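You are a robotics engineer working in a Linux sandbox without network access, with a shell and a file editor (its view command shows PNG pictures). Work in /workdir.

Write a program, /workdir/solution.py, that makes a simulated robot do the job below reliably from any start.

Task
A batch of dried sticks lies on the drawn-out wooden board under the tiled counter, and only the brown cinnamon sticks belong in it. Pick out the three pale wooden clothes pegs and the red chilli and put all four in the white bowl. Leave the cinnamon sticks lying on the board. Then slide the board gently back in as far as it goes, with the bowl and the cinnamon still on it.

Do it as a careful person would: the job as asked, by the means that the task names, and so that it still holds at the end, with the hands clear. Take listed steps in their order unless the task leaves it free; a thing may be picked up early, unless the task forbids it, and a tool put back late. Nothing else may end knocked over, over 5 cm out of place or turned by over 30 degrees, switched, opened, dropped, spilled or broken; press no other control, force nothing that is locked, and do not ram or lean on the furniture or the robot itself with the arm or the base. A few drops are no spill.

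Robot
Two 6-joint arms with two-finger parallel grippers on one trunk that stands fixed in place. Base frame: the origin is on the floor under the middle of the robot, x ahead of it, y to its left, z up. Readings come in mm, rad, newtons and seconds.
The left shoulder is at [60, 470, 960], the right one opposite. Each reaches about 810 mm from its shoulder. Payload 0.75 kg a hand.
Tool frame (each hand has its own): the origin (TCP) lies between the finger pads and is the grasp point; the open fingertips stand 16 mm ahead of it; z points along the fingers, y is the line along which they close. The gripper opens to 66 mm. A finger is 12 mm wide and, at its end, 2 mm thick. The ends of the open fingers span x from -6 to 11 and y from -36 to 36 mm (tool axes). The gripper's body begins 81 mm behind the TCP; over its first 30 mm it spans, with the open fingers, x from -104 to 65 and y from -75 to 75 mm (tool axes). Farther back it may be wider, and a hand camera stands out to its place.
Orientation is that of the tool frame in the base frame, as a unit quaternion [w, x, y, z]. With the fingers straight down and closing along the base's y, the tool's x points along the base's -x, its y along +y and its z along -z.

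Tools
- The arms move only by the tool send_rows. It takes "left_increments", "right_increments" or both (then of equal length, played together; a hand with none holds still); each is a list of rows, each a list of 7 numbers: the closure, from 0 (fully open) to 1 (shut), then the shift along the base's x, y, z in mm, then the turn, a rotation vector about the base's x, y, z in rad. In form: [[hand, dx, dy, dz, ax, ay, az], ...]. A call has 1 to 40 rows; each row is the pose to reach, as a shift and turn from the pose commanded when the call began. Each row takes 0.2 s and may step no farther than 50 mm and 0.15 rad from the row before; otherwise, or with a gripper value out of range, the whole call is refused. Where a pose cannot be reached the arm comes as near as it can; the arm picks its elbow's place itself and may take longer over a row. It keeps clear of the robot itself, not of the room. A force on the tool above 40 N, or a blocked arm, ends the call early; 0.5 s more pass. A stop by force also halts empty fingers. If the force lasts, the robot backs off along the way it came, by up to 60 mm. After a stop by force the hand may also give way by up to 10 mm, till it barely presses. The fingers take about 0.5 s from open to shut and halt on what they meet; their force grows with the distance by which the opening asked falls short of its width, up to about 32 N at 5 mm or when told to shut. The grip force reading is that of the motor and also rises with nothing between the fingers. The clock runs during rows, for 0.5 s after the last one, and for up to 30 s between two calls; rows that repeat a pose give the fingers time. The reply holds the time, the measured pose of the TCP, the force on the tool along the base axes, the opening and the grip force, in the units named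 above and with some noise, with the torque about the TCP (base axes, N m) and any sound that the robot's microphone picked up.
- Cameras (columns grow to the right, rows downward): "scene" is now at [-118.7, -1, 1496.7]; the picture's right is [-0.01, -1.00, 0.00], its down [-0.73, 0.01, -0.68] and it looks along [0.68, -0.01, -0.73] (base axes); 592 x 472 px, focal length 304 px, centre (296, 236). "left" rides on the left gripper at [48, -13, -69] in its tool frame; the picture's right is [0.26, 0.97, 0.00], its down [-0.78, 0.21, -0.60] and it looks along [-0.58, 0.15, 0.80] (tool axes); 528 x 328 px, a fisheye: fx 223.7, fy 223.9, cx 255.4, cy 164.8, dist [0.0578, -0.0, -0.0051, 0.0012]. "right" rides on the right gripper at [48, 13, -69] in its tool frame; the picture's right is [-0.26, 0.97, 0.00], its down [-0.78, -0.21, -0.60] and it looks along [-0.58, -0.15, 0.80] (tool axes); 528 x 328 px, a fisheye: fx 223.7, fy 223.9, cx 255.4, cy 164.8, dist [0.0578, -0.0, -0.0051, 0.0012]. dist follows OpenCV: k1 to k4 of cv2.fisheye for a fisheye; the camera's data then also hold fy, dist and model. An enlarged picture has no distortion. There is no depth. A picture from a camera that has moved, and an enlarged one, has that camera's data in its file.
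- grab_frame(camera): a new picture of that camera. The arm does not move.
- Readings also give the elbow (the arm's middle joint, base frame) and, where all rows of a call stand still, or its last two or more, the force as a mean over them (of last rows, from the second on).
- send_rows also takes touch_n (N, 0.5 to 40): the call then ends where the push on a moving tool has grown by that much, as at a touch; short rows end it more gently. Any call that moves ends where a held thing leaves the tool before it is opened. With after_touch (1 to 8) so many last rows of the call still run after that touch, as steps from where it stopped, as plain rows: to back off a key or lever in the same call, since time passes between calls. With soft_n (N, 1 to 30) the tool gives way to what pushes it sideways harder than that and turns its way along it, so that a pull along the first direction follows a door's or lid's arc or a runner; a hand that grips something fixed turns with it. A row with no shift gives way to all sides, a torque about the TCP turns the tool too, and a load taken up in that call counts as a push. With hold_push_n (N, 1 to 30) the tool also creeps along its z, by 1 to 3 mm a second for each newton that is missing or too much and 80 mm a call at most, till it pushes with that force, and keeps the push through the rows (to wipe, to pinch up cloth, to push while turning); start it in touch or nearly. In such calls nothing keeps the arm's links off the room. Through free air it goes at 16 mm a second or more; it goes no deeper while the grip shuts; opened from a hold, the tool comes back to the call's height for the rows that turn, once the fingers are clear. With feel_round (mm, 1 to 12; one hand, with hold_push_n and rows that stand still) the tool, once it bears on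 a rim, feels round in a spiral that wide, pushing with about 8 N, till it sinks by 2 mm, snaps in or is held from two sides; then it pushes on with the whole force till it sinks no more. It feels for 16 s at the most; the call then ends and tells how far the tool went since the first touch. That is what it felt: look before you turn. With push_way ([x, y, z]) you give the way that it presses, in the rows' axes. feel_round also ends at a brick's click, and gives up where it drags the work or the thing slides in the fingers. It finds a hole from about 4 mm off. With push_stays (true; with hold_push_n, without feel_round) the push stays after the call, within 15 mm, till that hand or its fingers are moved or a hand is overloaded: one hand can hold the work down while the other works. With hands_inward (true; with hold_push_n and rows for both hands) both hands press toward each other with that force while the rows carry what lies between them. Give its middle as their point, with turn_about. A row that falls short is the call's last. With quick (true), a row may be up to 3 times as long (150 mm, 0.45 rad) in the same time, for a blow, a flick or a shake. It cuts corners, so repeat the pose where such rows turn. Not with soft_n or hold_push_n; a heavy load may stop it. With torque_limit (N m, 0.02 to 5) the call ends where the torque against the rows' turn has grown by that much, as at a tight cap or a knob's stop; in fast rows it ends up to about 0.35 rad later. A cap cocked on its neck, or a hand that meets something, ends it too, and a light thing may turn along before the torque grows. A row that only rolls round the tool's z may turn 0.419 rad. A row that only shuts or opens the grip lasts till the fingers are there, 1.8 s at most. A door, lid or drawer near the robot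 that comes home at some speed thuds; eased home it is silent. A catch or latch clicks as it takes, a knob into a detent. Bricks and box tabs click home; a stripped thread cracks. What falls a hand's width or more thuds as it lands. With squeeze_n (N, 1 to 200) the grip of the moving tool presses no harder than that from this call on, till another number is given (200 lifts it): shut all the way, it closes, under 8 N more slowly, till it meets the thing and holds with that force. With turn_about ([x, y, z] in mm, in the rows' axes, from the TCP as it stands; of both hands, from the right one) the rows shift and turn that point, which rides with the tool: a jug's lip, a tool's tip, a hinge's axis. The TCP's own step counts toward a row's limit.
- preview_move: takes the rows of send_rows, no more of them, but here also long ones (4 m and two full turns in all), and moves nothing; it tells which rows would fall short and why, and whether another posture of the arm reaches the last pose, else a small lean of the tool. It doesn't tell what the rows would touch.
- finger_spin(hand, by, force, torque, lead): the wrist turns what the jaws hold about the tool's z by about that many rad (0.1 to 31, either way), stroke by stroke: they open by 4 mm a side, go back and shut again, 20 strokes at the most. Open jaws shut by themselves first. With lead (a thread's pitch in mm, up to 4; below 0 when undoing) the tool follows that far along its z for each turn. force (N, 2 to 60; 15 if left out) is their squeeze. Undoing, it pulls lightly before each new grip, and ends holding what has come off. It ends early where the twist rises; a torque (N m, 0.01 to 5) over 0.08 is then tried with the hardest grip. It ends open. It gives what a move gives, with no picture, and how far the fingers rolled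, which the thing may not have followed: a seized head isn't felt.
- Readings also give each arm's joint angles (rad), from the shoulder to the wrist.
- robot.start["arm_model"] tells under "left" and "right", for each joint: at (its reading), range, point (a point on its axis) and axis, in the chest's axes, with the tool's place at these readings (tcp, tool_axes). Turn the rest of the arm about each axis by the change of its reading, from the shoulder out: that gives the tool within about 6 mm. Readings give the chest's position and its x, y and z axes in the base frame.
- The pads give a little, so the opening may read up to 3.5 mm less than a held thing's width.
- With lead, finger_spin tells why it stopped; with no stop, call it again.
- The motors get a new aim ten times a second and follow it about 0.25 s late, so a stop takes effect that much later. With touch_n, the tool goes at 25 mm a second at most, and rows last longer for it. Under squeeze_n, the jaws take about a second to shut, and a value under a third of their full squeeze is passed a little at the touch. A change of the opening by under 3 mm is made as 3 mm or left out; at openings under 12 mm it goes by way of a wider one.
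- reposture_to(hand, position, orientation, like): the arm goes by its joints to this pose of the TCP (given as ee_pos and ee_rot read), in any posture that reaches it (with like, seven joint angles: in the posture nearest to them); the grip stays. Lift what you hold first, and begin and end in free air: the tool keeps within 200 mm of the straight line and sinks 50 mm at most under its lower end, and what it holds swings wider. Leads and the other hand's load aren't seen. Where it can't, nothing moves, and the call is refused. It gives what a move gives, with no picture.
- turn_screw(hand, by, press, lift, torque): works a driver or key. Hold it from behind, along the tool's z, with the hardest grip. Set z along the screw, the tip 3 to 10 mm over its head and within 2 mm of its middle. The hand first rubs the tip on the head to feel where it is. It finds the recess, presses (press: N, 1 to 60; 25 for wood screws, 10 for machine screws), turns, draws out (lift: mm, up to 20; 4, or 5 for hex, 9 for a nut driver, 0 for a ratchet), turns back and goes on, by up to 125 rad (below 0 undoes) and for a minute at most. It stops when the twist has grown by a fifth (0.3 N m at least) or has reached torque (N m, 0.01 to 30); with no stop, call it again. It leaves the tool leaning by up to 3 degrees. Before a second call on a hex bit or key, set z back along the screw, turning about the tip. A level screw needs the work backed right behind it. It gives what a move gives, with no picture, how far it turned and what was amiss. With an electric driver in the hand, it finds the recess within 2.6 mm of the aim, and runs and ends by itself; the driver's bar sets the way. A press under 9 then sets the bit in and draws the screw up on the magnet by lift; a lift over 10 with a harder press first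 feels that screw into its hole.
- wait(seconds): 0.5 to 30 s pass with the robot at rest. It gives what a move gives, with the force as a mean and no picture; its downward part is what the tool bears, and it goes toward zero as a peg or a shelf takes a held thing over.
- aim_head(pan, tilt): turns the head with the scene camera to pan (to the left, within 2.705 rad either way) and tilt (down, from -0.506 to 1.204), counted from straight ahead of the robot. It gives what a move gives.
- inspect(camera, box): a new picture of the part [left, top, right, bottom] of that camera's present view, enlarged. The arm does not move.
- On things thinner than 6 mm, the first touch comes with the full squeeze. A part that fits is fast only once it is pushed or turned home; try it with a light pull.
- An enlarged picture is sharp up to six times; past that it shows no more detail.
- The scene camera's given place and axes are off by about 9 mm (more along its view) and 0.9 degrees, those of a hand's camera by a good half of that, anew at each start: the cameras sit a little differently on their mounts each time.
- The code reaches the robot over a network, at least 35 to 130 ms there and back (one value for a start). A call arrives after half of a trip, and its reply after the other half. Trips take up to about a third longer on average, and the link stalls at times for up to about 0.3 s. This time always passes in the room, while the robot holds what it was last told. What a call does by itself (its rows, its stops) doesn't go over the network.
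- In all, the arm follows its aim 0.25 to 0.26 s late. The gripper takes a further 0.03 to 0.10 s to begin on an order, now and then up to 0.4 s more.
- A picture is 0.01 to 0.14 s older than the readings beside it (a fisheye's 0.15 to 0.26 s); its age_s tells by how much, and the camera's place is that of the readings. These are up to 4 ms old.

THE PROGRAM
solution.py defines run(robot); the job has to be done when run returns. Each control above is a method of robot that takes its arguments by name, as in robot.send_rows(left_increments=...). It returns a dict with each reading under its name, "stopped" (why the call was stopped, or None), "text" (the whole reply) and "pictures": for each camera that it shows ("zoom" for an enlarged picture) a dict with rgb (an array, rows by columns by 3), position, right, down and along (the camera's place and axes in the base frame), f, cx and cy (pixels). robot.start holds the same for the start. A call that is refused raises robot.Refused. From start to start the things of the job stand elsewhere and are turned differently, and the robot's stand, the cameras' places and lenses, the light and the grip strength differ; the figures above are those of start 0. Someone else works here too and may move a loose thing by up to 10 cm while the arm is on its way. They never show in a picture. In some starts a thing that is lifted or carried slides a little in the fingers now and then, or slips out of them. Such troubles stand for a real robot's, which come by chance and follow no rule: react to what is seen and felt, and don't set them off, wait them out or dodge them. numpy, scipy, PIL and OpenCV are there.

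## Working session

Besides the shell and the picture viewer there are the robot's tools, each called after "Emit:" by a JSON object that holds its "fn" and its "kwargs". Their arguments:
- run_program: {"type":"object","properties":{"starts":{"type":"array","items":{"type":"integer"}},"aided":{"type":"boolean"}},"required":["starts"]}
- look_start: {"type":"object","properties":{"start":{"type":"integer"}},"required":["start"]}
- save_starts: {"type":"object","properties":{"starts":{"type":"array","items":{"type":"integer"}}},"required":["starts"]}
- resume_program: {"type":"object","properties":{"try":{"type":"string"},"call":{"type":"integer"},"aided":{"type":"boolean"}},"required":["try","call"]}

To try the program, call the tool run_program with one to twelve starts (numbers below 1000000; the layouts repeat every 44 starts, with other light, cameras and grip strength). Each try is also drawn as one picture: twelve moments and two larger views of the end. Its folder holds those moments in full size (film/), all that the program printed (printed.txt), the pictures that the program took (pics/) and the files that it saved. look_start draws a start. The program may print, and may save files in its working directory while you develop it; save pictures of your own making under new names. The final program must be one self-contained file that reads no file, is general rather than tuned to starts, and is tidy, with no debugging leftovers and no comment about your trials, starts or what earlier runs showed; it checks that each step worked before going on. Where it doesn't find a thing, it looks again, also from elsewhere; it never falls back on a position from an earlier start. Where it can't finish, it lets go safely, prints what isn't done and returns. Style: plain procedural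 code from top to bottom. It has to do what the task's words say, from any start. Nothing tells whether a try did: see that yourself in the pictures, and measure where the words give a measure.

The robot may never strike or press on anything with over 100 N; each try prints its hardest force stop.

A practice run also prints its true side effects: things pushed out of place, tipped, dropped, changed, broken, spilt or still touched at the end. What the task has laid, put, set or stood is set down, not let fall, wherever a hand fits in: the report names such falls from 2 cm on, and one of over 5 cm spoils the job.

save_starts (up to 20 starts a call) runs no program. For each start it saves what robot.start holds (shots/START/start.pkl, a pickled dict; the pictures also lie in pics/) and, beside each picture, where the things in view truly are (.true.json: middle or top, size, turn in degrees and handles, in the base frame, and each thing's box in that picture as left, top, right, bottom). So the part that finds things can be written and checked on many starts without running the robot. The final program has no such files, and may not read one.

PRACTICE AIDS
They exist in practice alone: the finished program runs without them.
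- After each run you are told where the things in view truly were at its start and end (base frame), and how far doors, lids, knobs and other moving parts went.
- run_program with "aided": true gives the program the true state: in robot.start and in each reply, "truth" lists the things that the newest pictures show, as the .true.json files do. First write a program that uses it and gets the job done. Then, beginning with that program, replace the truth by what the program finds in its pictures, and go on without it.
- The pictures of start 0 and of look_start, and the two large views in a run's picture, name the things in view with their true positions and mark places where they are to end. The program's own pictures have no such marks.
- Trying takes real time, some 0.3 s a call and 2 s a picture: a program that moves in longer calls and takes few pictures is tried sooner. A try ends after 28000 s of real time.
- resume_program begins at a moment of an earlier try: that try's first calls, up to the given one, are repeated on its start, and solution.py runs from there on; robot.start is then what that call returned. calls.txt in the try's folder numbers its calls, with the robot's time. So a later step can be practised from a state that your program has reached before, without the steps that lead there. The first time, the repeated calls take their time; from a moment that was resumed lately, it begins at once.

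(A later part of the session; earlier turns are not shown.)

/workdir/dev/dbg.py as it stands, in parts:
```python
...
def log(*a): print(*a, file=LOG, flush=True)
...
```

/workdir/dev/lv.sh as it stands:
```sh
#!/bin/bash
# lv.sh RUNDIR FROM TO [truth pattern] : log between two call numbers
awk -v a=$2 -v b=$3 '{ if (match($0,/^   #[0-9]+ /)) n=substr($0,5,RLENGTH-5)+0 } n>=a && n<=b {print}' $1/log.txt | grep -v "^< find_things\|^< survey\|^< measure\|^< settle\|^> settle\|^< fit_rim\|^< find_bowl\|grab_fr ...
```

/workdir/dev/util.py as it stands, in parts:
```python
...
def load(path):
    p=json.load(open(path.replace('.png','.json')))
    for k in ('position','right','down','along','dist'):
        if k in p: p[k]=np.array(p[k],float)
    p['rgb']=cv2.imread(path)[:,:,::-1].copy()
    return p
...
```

Emit:
{"fn": "run_program", "kwargs": {"starts": [69,70,71,72,74,78,79,80,81,84,85,87], "aided": true}}

```text
start 69: the program ran to its end; ended at 314 s after 218 calls; force stops 0; side effects: none; picture: runs/026_start69/film.png
truly, at the start (base frame, mm): dried chilli middle [428.0, 80.0, 806.0], turned -159.0 degrees; soup bowl middle [566.0, -14.0, 830.0], turned -45.0 degrees; dolly peg middle [558.0, 163.0, 805.0], turned 135.0 degrees; dolly peg middle [496.0, 107.0, 805.0], turned -61.0 degrees; dolly peg middle [643.0, -148.0, 805.0], turned -45.0 degrees; pull-out board middle [763.0, 179.0, 786.0], slid to 200.0 (shut 0.0, open 200.0); cinnamon stick middle [679.0, -113.0, 804.0], turned -45.0 degrees; cinnamon stick middle [714.0, -78.0, 804.0], turned -45.0 degrees
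truly, at the end (base frame, mm): dried chilli middle [758.0, 190.0, 810.0], turned -132.0 degrees; soup bowl middle [760.0, 188.0, 830.0], turned -42.0 degrees; dolly peg middle [756.0, 185.0, 822.0], turned 130.0 degrees; dolly peg middle [749.0, 175.0, 825.0], turned -49.0 degrees; dolly peg middle [764.0, 187.0, 832.0], turned 46.0 degrees; pull-out board middle [985.0, 401.0, 786.0], slid to -114.1 (shut 0.0, open 200.0)
truly, parts that move: pull-out board slides from 0 (shut) to 200 (open) mm: 200 at the start, -114.1 to 200 on the way, -114.1 at the end
calls 218 clock 314.0 real 872

start 70: the program ran to its end; ended at 363 s after 248 calls; force stops 1, the hardest at 40 N; side effects: none; picture: runs/026_start70/film.png
truly, at the start (base frame, mm): dried chilli middle [507.0, 45.0, 806.0], turned -38.0 degrees; soup bowl middle [610.0, -52.0, 830.0], turned -41.0 degrees; dolly peg middle [439.0, 111.0, 805.0], turned 9.0 degrees; dolly peg middle [554.0, 170.0, 805.0], turned 154.0 degrees; dolly peg middle [701.0, -163.0, 805.0], turned -45.0 degrees; pull-out board middle [763.0, 179.0, 786.0], slid to 200.0 (shut 0.0, open 200.0)
truly, at the end (base frame, mm): soup bowl middle [809.0, 140.0, 830.0], turned -48.0 degrees; dolly peg middle [807.0, 143.0, 822.0], turned 29.0 degrees; dolly peg middle [807.0, 144.0, 844.0], turned 36.0 degrees; dolly peg middle [806.0, 144.0, 833.0], turned 31.0 degrees; pull-out board middle [987.0, 403.0, 786.0], slid to -115.8 (shut 0.0, open 200.0)
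truly, parts that move: pull-out board slides from 0 (shut) to 200 (open) mm: 200 at the start, -115.8 to 200 on the way, -115.8 at the end
#148 lay_on_board None
#218 stopped in row 3 (left hand): the force on the tool passed its limit at 40 N (the readings
calls 248 clock 363.3 real 977

start 71: the program ran to its end; ended at 270 s after 191 calls; force stops 1, the hardest at 40 N; side effects: none; picture: runs/026_start71/film.png
truly, at the start (base frame, mm): dried chilli middle [433.0, 68.0, 806.0], turned -12.0 degrees; soup bowl middle [579.0, 4.0, 830.0], turned 48.0 degrees; dolly peg middle [485.0, 126.0, 805.0], turned 99.0 degrees; dolly peg middle [528.0, 160.0, 805.0], turned -45.0 degrees; dolly peg middle [606.0, -148.0, 805.0], turned 87.0 degrees; pull-out board middle [728.0, 144.0, 786.0], slid to 200.0 (shut 0.0, open 200.0)
truly, at the end (base frame, mm): dried chilli middle [727.0, 145.0, 810.0], turned -49.0 degrees; soup bowl middle [728.0, 147.0, 830.0], turned 35.0 degrees; dolly peg middle [725.0, 136.0, 832.0], turned 131.0 degrees; dolly peg middle [721.0, 144.0, 843.0], turned -50.0 degrees; dolly peg middle [725.0, 148.0, 822.0], turned 41.0 degrees; pull-out board middle [900.0, 316.0, 786.0], slid to -43.4 (shut 0.0, open 200.0)
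truly, parts that move: pull-out board slides from 0 (shut) to 200 (open) mm: 200 at the start, -43.4 to 200 on the way, -43.4 at the end
#124 stopped in row 4 (left hand): the force on the tool passed its limit at 40 N (the readings
Not done: the bowl keeps the board about 79 mm from its stop.
calls 191 clock 270.0 real 753

start 72: the program ran to its end; ended at 343 s after 226 calls; force stops 0; side effects: none; picture: runs/026_start72/film.png
truly, at the start (base frame, mm): dried chilli middle [426.0, 121.0, 806.0], turned -38.0 degrees; soup bowl middle [585.0, 60.0, 830.0], turned 43.0 degrees; dolly peg middle [407.0, 188.0, 805.0], turned 54.0 degrees; dolly peg middle [521.0, 224.0, 805.0], turned -45.0 degrees; dolly peg middle [615.0, -136.0, 805.0], turned -19.0 degrees; pull-out board middle [693.0, 180.0, 786.0], slid to 200.0 (shut 0.0, open 200.0); cinnamon stick middle [698.0, -23.0, 804.0], turned -45.0 degrees
truly, at the end (base frame, mm): dried chilli middle [619.0, 82.0, 810.0], turned -44.0 degrees; soup bowl middle [619.0, 83.0, 830.0], turned 33.0 degrees; dolly peg middle [617.0, 83.0, 823.0], turned -55.0 degrees; dolly peg middle [605.0, 76.0, 823.0], turned -55.0 degrees; dolly peg middle [625.0, 81.0, 833.0], turned 46.0 degrees; pull-out board middle [839.0, 326.0, 786.0], slid to -7.5 (shut 0.0, open 200.0)
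truly, parts that move: pull-out board slides from 0 (shut) to 200 (open) mm: 200 at the start, -7.5 to 200 on the way, -7.5 at the end
Not done: the bowl keeps the board about 108 mm from its stop.
calls 226 clock 342.6 real 924

start 74: the program ran to its end; ended at 319 s after 210 calls; force stops 0; side effects: none; picture: runs/026_start74/film.png
truly, at the start (base frame, mm): dried chilli middle [466.0, 88.0, 806.0], turned -138.0 degrees; soup bowl middle [596.0, 22.0, 830.0], turned 43.0 degrees; dolly peg middle [525.0, 223.0, 805.0], turned 164.0 degrees; dolly peg middle [598.0, 231.0, 805.0], turned -45.0 degrees; dolly peg middle [684.0, -148.0, 805.0], turned 136.0 degrees; pull-out board middle [763.0, 179.0, 786.0], slid to 200.0 (shut 0.0, open 200.0)
truly, at the end (base frame, mm): dried chilli middle [753.0, 190.0, 810.0], turned 129.0 degrees; soup bowl middle [751.0, 189.0, 830.0], turned 35.0 degrees; dolly peg middle [752.0, 190.0, 822.0], turned 132.0 degrees; dolly peg middle [749.0, 196.0, 833.0], turned -48.0 degrees; dolly peg middle [745.0, 185.0, 841.0], turned -148.0 degrees; pull-out board middle [950.0, 366.0, 786.0], slid to -64.1 (shut 0.0, open 200.0)
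truly, parts that move: pull-out board slides from 0 (shut) to 200 (open) mm: 200 at the start, -64.1 to 200 on the way, -64.1 at the end
#67 close_in None
Not done: the bowl keeps the board about 53 mm from its stop.
calls 210 clock 318.7 real 873

start 78: the program ran to its end; ended at 284 s after 202 calls; force stops 0; side effects: none; picture: runs/026_start78/film.png
truly, at the start (base frame, mm): dried chilli middle [431.0, 96.0, 806.0], turned 88.0 degrees; soup bowl middle [559.0, 47.0, 830.0], turned -143.0 degrees; dolly peg middle [453.0, 156.0, 805.0], turned -45.0 degrees; dolly peg middle [505.0, 195.0, 805.0], turned -120.0 degrees; dolly peg middle [591.0, -72.0, 805.0], turned 44.0 degrees; pull-out board middle [763.0, 179.0, 786.0], slid to 200.0 (shut 0.0, open 200.0); cinnamon stick middle [665.0, -57.0, 804.0], turned -45.0 degrees
truly, at the end (base frame, mm): dried chilli middle [724.0, 221.0, 810.0], turned 147.0 degrees; soup bowl middle [721.0, 221.0, 830.0], turned -135.0 degrees; dolly peg middle [720.0, 219.0, 833.0], turned -35.0 degrees; dolly peg middle [721.0, 222.0, 822.0], turned -33.0 degrees; dolly peg middle [724.0, 227.0, 842.0], turned 50.0 degrees; pull-out board middle [960.0, 376.0, 786.0], slid to -78.8 (shut 0.0, open 200.0)
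truly, parts that move: pull-out board slides from 0 (shut) to 200 (open) mm: 200 at the start, -78.8 to 200 on the way, -78.8 at the end
Not done: the bowl keeps the board about 40 mm from its stop.
calls 202 clock 284.0 real 822

start 79: the program ran to its end; ended at 357 s after 240 calls; force stops 0; side effects: none; picture: runs/026_start79/film.png
truly, at the start (base frame, mm): dried chilli middle [470.0, 26.0, 806.0], turned 74.0 degrees; soup bowl middle [648.0, 69.0, 830.0], turned -45.0 degrees; dolly peg middle [470.0, 123.0, 805.0], turned 156.0 degrees; dolly peg middle [585.0, 217.0, 805.0], turned -45.0 degrees; dolly peg middle [638.0, -177.0, 805.0], turned -4.0 degrees; pull-out board middle [728.0, 144.0, 786.0], slid to 200.0 (shut 0.0, open 200.0)
truly, at the end (base frame, mm): dried chilli middle [678.0, 118.0, 810.0], turned 142.0 degrees; soup bowl middle [670.0, 111.0, 830.0], turned -49.0 degrees; dolly peg middle [672.0, 112.0, 822.0], turned 154.0 degrees; dolly peg middle [658.0, 103.0, 821.0], turned -25.0 degrees; dolly peg middle [668.0, 114.0, 833.0], turned 55.0 degrees; pull-out board middle [910.0, 326.0, 786.0], slid to -57.2 (shut 0.0, open 200.0)
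truly, parts that move: pull-out board slides from 0 (shut) to 200 (open) mm: 200 at the start, -57.2 to 200 on the way, -57.2 at the end
Not done: the bowl keeps the board about 65 mm from its stop.
calls 240 clock 357.2 real 1033

start 80: the program ran to its end; ended at 338 s after 223 calls; force stops 0; side effects: none; picture: runs/026_start80/film.png
truly, at the start (base frame, mm): dried chilli middle [445.0, 60.0, 806.0], turned 30.0 degrees; soup bowl middle [668.0, 88.0, 830.0], turned -45.0 degrees; dolly peg middle [503.0, 207.0, 805.0], turned -62.0 degrees; dolly peg middle [604.0, 236.0, 805.0], turned -45.0 degrees; dolly peg middle [696.0, -117.0, 805.0], turned 54.0 degrees; pull-out board middle [763.0, 179.0, 786.0], slid to 200.0 (shut 0.0, open 200.0)
truly, at the end (base frame, mm): dried chilli middle [685.0, 117.0, 810.0], turned -24.0 degrees; soup bowl middle [689.0, 126.0, 830.0], turned -42.0 degrees; dolly peg middle [687.0, 122.0, 823.0], turned -23.0 degrees; dolly peg middle [679.0, 111.0, 824.0], turned -25.0 degrees; dolly peg middle [678.0, 142.0, 826.0], turned 3.0 degrees; pull-out board middle [930.0, 346.0, 786.0], slid to -35.7 (shut 0.0, open 200.0)
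truly, parts that move: pull-out board slides from 0 (shut) to 200 (open) mm: 200 at the start, -35.7 to 200 on the way, -35.7 at the end
#8 close_in None
Not done: the bowl keeps the board about 82 mm from its stop.
calls 223 clock 338.2 real 925

start 81: the program ran to its end; ended at 292 s after 206 calls; force stops 0; side effects: dolly peg was let fall 3 cm into its place; picture: runs/026_start81/film.png
truly, at the start (base frame, mm): dried chilli middle [437.0, 148.0, 806.0], turned 167.0 degrees; soup bowl middle [571.0, 11.0, 830.0], turned 49.0 degrees; dolly peg middle [518.0, 150.0, 805.0], turned -45.0 degrees; dolly peg middle [553.0, 185.0, 805.0], turned -45.0 degrees; dolly peg middle [664.0, -141.0, 805.0], turned 8.0 degrees; pull-out board middle [728.0, 144.0, 786.0], slid to 200.0 (shut 0.0, open 200.0)
truly, at the end (base frame, mm): dried chilli middle [708.0, 164.0, 810.0], turned 151.0 degrees; soup bowl middle [710.0, 164.0, 830.0], turned 58.0 degrees; dolly peg middle [713.0, 169.0, 822.0], turned -27.0 degrees; dolly peg middle [700.0, 155.0, 822.0], turned -28.0 degrees; dolly peg middle [711.0, 168.0, 833.0], turned 54.0 degrees; pull-out board middle [896.0, 312.0, 786.0], slid to -37.7 (shut 0.0, open 200.0)
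truly, parts that move: pull-out board slides from 0 (shut) to 200 (open) mm: 200 at the start, -37.7 to 200 on the way, -37.7 at the end
Not done: the bowl keeps the board about 83 mm from its stop.
calls 206 clock 291.9 real 850

start 84: the program ran to its end; ended at 332 s after 218 calls; force stops 0; side effects: none; picture: runs/026_start84/film.png
truly, at the start (base frame, mm): dried chilli middle [508.0, 64.0, 806.0], turned -56.0 degrees; soup bowl middle [672.0, 93.0, 830.0], turned -45.0 degrees; dolly peg middle [573.0, 206.0, 805.0], turned -45.0 degrees; dolly peg middle [513.0, 194.0, 805.0], turned -25.0 degrees; dolly peg middle [713.0, -136.0, 805.0], turned 163.0 degrees; pull-out board middle [763.0, 179.0, 786.0], slid to 200.0 (shut 0.0, open 200.0)
truly, at the end (base frame, mm): dried chilli middle [701.0, 120.0, 810.0], turned -28.0 degrees; soup bowl middle [701.0, 124.0, 830.0], turned -42.0 degrees; dolly peg middle [696.0, 125.0, 833.0], turned -28.0 degrees; dolly peg middle [699.0, 121.0, 822.0], turned -30.0 degrees; dolly peg middle [691.0, 121.0, 844.0], turned -138.0 degrees; pull-out board middle [940.0, 356.0, 786.0], slid to -49.2 (shut 0.0, open 200.0)
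truly, parts that move: pull-out board slides from 0 (shut) to 200 (open) mm: 200 at the start, -49.2 to 200 on the way, -49.2 at the end
#8 close_in None
#121 close_in None
Not done: the bowl keeps the board about 71 mm from its stop.
calls 218 clock 331.9 real 992

start 85: the program ran to its end; ended at 314 s after 210 calls; force stops 0; side effects: none; picture: runs/026_start85/film.png
truly, at the start (base frame, mm): dried chilli middle [594.0, 56.0, 806.0], turned 116.0 degrees; soup bowl middle [537.0, -37.0, 830.0], turned 135.0 degrees; dolly peg middle [397.0, 40.0, 805.0], turned -121.0 degrees; dolly peg middle [485.0, 127.0, 805.0], turned -66.0 degrees; dolly peg middle [651.0, -144.0, 805.0], turned -129.0 degrees; pull-out board middle [728.0, 144.0, 786.0], slid to 200.0 (shut 0.0, open 200.0)
truly, at the end (base frame, mm): dried chilli middle [722.0, 157.0, 810.0], turned 133.0 degrees; soup bowl middle [721.0, 155.0, 830.0], turned 136.0 degrees; dolly peg middle [721.0, 156.0, 822.0], turned -136.0 degrees; dolly peg middle [725.0, 154.0, 833.0], turned -50.0 degrees; dolly peg middle [713.0, 164.0, 823.0], turned -136.0 degrees; pull-out board middle [939.0, 355.0, 786.0], slid to -98.2 (shut 0.0, open 200.0)
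truly, parts that move: pull-out board slides from 0 (shut) to 200 (open) mm: 200 at the start, -98.2 to 200 on the way, -98.2 at the end
#12 close_in None
Not done: the bowl keeps the board about 23 mm from its stop.
calls 210 clock 313.5 real 885

start 87: the program ran to its end; ended at 294 s after 200 calls; force stops 0; side effects: none; picture: runs/026_start87/film.png
truly, at the start (base frame, mm): dried chilli middle [387.0, 68.0, 806.0], turned -98.0 degrees; soup bowl middle [479.0, -13.0, 830.0], turned 136.0 degrees; dolly peg middle [407.0, 130.0, 805.0], turned -45.0 degrees; dolly peg middle [496.0, 168.0, 805.0], turned 85.0 degrees; dolly peg middle [560.0, -137.0, 805.0], turned 92.0 degrees; pull-out board middle [728.0, 144.0, 786.0], slid to 200.0 (shut 0.0, open 200.0); cinnamon stick middle [619.0, -82.0, 804.0], turned -45.0 degrees
truly, at the end (base frame, mm): dried chilli middle [698.0, 177.0, 810.0], turned -41.0 degrees; soup bowl middle [696.0, 179.0, 830.0], turned 135.0 degrees; dolly peg middle [696.0, 178.0, 822.0], turned -44.0 degrees; dolly peg middle [700.0, 175.0, 833.0], turned 140.0 degrees; dolly peg middle [691.0, 174.0, 843.0], turned 45.0 degrees; pull-out board middle [949.0, 365.0, 786.0], slid to -112.0 (shut 0.0, open 200.0)
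truly, parts that move: pull-out board slides from 0 (shut) to 200 (open) mm: 200 at the start, -112 to 200 on the way, -112 at the end
calls 200 clock 293.5 real 883
```

```bash
cd /workdir; python3 - <<'EOF'
import json
d=json.load(open('shots/0/pics/000_scene.true.json')) if __import__('os').path.exists('shots/0/pics/000_scene.true.json') else None
import glob
f=sorted(glob.glob('shots/0/pics/*scene*.true.json'))[0]; d=json.load(open(f))
for t in d['things']:
    if 'board' in t['name'] or 'bowl' in t['name']: print(t)
print([k for k in d])
EOF
for s in "026_start70 128 150" "026_start70 214 221" "026_start71 120 127"; do set -- $s; echo "== $1"; W=200 dev/lv.sh runs/$1 $2 $3 | grep -v "TRUTH"; done
```

```text
{'name': 'soup bowl', 'centre': [662.0, 153.0, 830.0], 'size': [150.0, 143.0, 61.0], 'yaw': -45.0, 'tilt': 0, 'foot_top_z': [800.0, 861.0], 'box': [227, 182, 273, 216]}
{'name': 'pull-out board', 'centre': [728.0, 215.0, 786.0], 'handles': [[458.0, -55.0, 786.0]], 'moves': 'slides', 'axis': [-0.71, -0.71, 0.0], 'now': 200.0, 'shut_open': [0.0, 200.0], 'box': [135, 151, 341, 289]}
['time_s', 'things']
== 026_start70
< find_again {kind=peg at=[557.6 175.1 806. ] yaw=-0.44 fit=0.81}
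< close_in {hand=left position=[553.5 177.1 816.7] rotation=(-25, 20, 0) opening=46.00 offset=0.00 cost=0.00}
> pick [{kind=peg at=[558.4 174.8 806. ] yaw=-0.44 fit=0.89 tried=[]}, {hand=left position=[553.5 177.1 816.7] rotation=(-25, 20, 0) opening=46.00 offset=0.00 cost=0.00}]
> lower [left, [553.5 177.1 802.7], (-25, 20, 0)]
 #129 t196 l n4 d[ 4.4 -1.6 -12. ] a[-0.1 -0.1 0.5] -> [553.5 177.8 835.6] F[-11.9 6.3 4.4] op46.0 g0.1 
 #130 t197 l n4 d[ -0. -0.7 -12. ] a[-0. 0.4 -0.1] -> [555.5 176.6 824.7] F[-4.6 2.4 3.6] op46.0 g0.1 
 #131 t198 l n3 d[-2. 0.5 -8.8] a[ 0.1 0.2 -0.3] -> [555.8 176.3 818.7] F[ 0.8 -1.7 7.1] op46.0 g0.0 
 #132 t200 l n3 d[-2.3 0.8 -6.4] a[ 0.3 0.5 -0.4] -> [556.1 176.3 818.6] F[ 6.7 -4.8 12.7] op45.8 g0.0 
 #133 t200 l n1 d[0. 0. 6.3] a[0. 0. 0.] -> [555.9 176.3 818.7] F[ 3.4 -2.5 5.3] op45.8 g0.1 
< lower 15.95
 #134 t203 l n7 d[0. 0. 0.] a[0. 0. 0.] -> [554.9 176.7 818.7] F[-2.4 1.9 5. ] op11.2 g18.2 
< shut 11.20
< plan_lift [0. 0. 0.]
 #135 t206 l n11 d[ 0. 0. 124.] a[0. 0. 0.] -> [551.1 179.4 913.9] F[ 1.5 0.4 -8. ] op11.2 g18.1 
< pick {kind=peg middle=[-1.5 -0. 12. ] axis=[-0.9 -0. 0.4] ends=[[ 35. -0. -1.7]
 [-38. -0. 25.8]]}
> lay_on_board [left, {kind=peg middle=[-1.5 -0. 12. ] axis=[-0.9 -0. 0.4] ends=[[ 35. -0. -1.7]
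 [-38. -0. 25.8]]}, {hand=left position=[553.5 177.1 816.7] rotation=(-25, 20, 0) opening=46.00 offset=0.00 cost=0.00}]
< plan_relay {position=[462.1 93.7 816.8] rotation=(-100, 20, 0) cost=1.43}
 #136 t210 l n15 d[-83.3 -54.5 7.9] a[ -3. -1.1 -74.8] -> [471.4 125.4 930.9] F[ 3.1 -2.3 -4.3] op11.2 g18.4 
 #137 t212 l n7 d[ -8.5 -27.4 -84.1] a[ 1.7 -2.9 -0.4] -> [462.6 96.6 865.3] F[ 1.8 -0.7 5.2] op11.2 g17.4 
 #138 t213 l n3 d[ 0.3 1.4 -18.5] a[1.3 1.4 0.6] -> [459.9 99.6 844.1] F[-12.1 9.4 2.9] op11.2 g18.0 
> lower [left, [462.1 93.7 808.8], (-100, 20, 0)]
 #139 t214 l n4 d[ 2.2 -5.9 -12. ] a[-0.3 -0.3 0.4] -> [462.5 94.8 831.5] F[-13.1 11.3 3. ] op11.2 g17.7 
 #140 t215 l n3 d[-0.4 -1.1 -9.1] a[-0.6 -0.3 -0. ] -> [465. 91.5 826. ] F[ 2.9 -1. 4.8] op11.2 g18.7 
 #141 t217 l n3 d[-2.9 2.2 -6.9] a[ 0.5 0.6 -0.3] -> [462.7 93.2 821.5] F[ 4. -2.3 5.1] op11.2 g18.5 
 #142 t218 l n2 d[-0.6 0.5 -5.1] a[ 0.3 0.4 -0.2] -> [461.9 93. 819.5] F[-7.9 6.6 6.4] op11.2 g18.3 
 #143 t218 l n2 d[ 0.2 0.7 -4.3] a[0.2 0.3 0.2] -> [462. 93. 819.4] F[-10.1 9.6 11.4] op11.2 g18.8 
 #144 t219 l n2 d[ 0.1 0.7 -4.2] a[0.4 0.2 0. ] -> [462.1 92.9 819.3] F[-4.5 4.9 16. ] op11.2 g18.6 
 #145 t220 l n1 d[0. 0. 8.3] a[0. 0. 0.] -> [461.7 93.1 819.4] F[-9.8 6. 6.1] op11.2 g18.5 
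< lower 10.60
 #146 t222 l n3 d[0. 0. 0.] a[0. 0. 0.] -> [461.8 93.1 819.5] F[-6. 3.8 -0.8] op24.2 g0.1 
 #147 t225 l n10 d[-17.4 16.4 119.5] a[0. 0. 0.] -> [440.4 111.3 910. ] F[-0.5 -1.1 -7.7] op24.2 g0.2 
 #148 t226 l n3 d[-4.2 4. 29.2] a[0. 0. 0.] -> [437.2 114.3 939.7] F[-0.5 -1. -7.7] op24.2 g0.0 
< lay_on_board None
 #149 t230 l n19 d[-187.2 325.7 170.3] a[18.5 10.6 98.9] -> [ 257.2 438.2 1133.7] F[ 8.3 -2.6 5.8] op24.2 g0.2 
< choose [10.42, {kind=peg at=[458.9 95.1 806. ] yaw=1.41 fit=0.84 tried=[]}, {hand=right position=[457.3 84.9 815.5] rotation=(81, 40, 0) opening=46.00 offset=0.00 cost=0.26}, True]
> close_in [{kind=peg at=[458.9 95.1 806. ] yaw=1.41 fit=0.84 tried=[]}, {hand=right position=[457.3 84.9 815.5] rotation=(81, 40, 0) opening=46.00 offset=0.00 cost=0.26}]
== 026_start70
 #214 t318 l n6 d[16.8 18.6 -4.6] a[ 0.5 0.3 -0.1] -> [597.4 148.9 800.8] F[-31.2 14.8 1.3] op0.0 g16.1 
 #216 t320 l n6 d[16.8 18.5 -4.5] a[0.2 0.5 0.1] -> [617. 168. 800.8] F[-33.6 15.1 4.5] op0.0 g16.3 
 #218 t321 l n6 d[12.2 14.1 -4.5] a[ 0.2 0.4 -0.4] -> [619.3 170.8 799.5] F[12.3 -6.4 0. ] op0.0 g0.0 stopped in row 3 (left hand): the force on the tool passed its limit at 40 N (the readings are fro
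 #220 t323 l n6 d[-42.8 -42. 0. ] a[-0. 0.4 -0.4] -> [574.7 129.6 786.4] F[ 18.4 -13.3 -7.2] op0.0 g0.1 
< push_board False
 #221 t326 l n12 d[-25.4 16.8 152.2] a[0. 0. 0.] -> [552.6 144. 936.5] F[ 1.6 -0.7 -7.5] op0.0 g0.0 
== 026_start71
 #120 t176 l n2 d[ 0.5 -0.8 -4. ] a[-0.2 -0.2 -0.2] -> [565. 2.6 855.6] F[-18. 18.2 5.2] op11.1 g17.4 
 #121 t177 l n2 d[-0.2 0.3 -4. ] a[ 0.1 -0.1 -0.1] -> [566.6 0.4 855.3] F[ 12.2 -11.3 10.6] op11.1 g17.8 
 #122 t177 l n1 d[0. 0. 7.4] a[0. 0. 0.] -> [565.7 0.8 854.5] F[-2.3 2.6 3.7] op11.1 g17.7 
< lower 0.24
 #123 t179 l n3 d[0. 0. 0.] a[0. 0. 0.] -> [564.4 2.1 850.9] F[10.5 -8.6 4.1] op24.1 g0.0 
 #124 t180 l n7 d[-12.8 11.8 87. ] a[0. 0. 0.] -> [559.6 6.1 860. ] F[-3.6 2.5 3.6] op24.1 g0.0 stopped in row 4 (left hand): the force on the tool passed its limit at 40 N (the readings are from afte
 #125 t182 l n7 d[-11.4 10.6 78. ] a[0. 0. 0.] -> [547.1 17.4 904.3] F[-3.7 2.7 -9.6] op24.1 g0.1 
 #126 t183 l n4 d[-5. 4.6 34.1] a[0. 0. 0.] -> [543.8 20.6 938.6] F[ 1.1 -1. -8.8] op24.1 g0.0 
< put_in_bowl True
 #127 t187 l n16 d[-293.8 419.4 171.4] a[ 9.9 24.7 42.3] -> [ 256. 437.1 1148.4] F[10.2 -3.7 9.1] op24.1 g0.1 
```

```bash
cd /workdir; python3 - <<'EOF'
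import re,glob
# per release: planned pose, result of lower, true rest height
for d in sorted(glob.glob('runs/02[46]_*')):
    L=open(d+'/log.txt').read().split('\n'); o=[]; inb=False
    for i,l in enumerate(L):
        if l.startswith('> put_in_bowl'): inb=True; kind=re.search(r'kind=(\w)',l)[1]
        if l.startswith('< put_in_bowl'): inb=False
        if inb and l.startswith('> lower'): m=re.search(r'\[(\w)\w+, \[\s*\S+\s+\S+\s+([\d.]+)\s*\], \((-?\d+), (-?\d+)',l)
        if inb and l.startswith('< lower'): o.append(f"{kind}{m[1]} z{float(m[2]):.0f} p{m[4]} left{float(l.split()[-1]):.0f}")
    print(d[14:],' | '.join(o))
EOF
```

```text
106 cl z841 p35 left-2 | pl z853 p30 left-2 | pl z857 p30 left-6 | pr z857 p40 left-3
56 cl z855 p45 left-1 | pl z856 p40 left-3 | pl z862 p40 left1 | pr z860 p35 left-2
57 cr z823 p20 left-1 | pr z836 p20 left-3 | pl z854 p30 left-0 | pl z859 p30 left-3
59 cl z827 p20 left-3 | pl z840 p20 left1 | pl z850 p20 left-3 | pr z857 p40 left-4
60 cl z835 p35 left1 | pl z843 p35 left-4 | pr z857 p35 left-3 | pr z856 p35 left1
61 cl z843 p30 left-1 | pl z851 p30 left-3 | pl z861 p30 left0 | pr z868 p40 left-3
63 cl z831 p25 left-3 | pl z840 p25 left-0 | pl z850 p25 left-1 | pr z865 p35 left-2
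64 cr z844 p20 left-0 | pr z865 p25 left-2 | pr z857 p20 left1 | pl z858 p40 left1
66 cl z842 p40 left-2 | pl z840 p40 left-2 | pl z847 p35 left1 | pr z856 p35 left-3
68 cr z839 p15 left-1 | pr z850 p30 left-1 | pl z861 p35 left-2 | pl z861 p35 left-3
91 cr z833 p25 left-0 | pr z841 p25 left-0 | pl z849 p35 left-3 | pr z856 p35 left-1
98 cl z838 p40 left-2 | pl z846 p40 left-3 | pl z853 p35 left1 | pr z861 p30 left-0
69 cr z837 p30 left0 | pl z848 p35 left-1 | pl z858 p35 left-0 | pr z856 p30 left-0
70 cr z834 p30 left-2 | pr z843 p30 left-5 | pr z848 p30 left0 | pr z858 p30 left-2
71 cl z836 p35 left0 | pr z850 p35 left-0 | pl z854 p35 left-2 | pl z854 p30 left0
72 cl z835 p25 left-2 | pl z843 p25 left0 | pl z853 p25 left-1 | pr z861 p25 left-1
74 cl z843 p35 left-0 | pl z847 p30 left-2 | pl z858 p30 left-0 | pr z855 p40 left1
78 cl z829 p25 left-0 | pl z838 p20 left1 | pl z848 p20 left-2 | pr z858 p40 left-2
79 cl z840 p40 left-2 | pl z846 p35 left-1 | pl z856 p35 left1 | pr z853 p25 left0
80 cl z838 p40 left-2 | pl z847 p40 left-0 | pl z854 p35 left-1 | pr z851 p40 left-1
81 cl z840 p30 left0 | pl z848 p30 left1 | pl z859 p30 left-1 | pr z863 p35 left-7
84 cl z845 p40 left-0 | pl z855 p40 left-10 | pl z860 p40 left-3 | pr z869 p35 left-4
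85 cl z834 p30 left-4 | pr z844 p20 left1 | pr z858 p25 left-3 | pl z854 p30 left-1
87 cl z831 p20 left-3 | pl z834 p20 left1 | pl z843 p20 left-0 | pr z849 p20 left6
```

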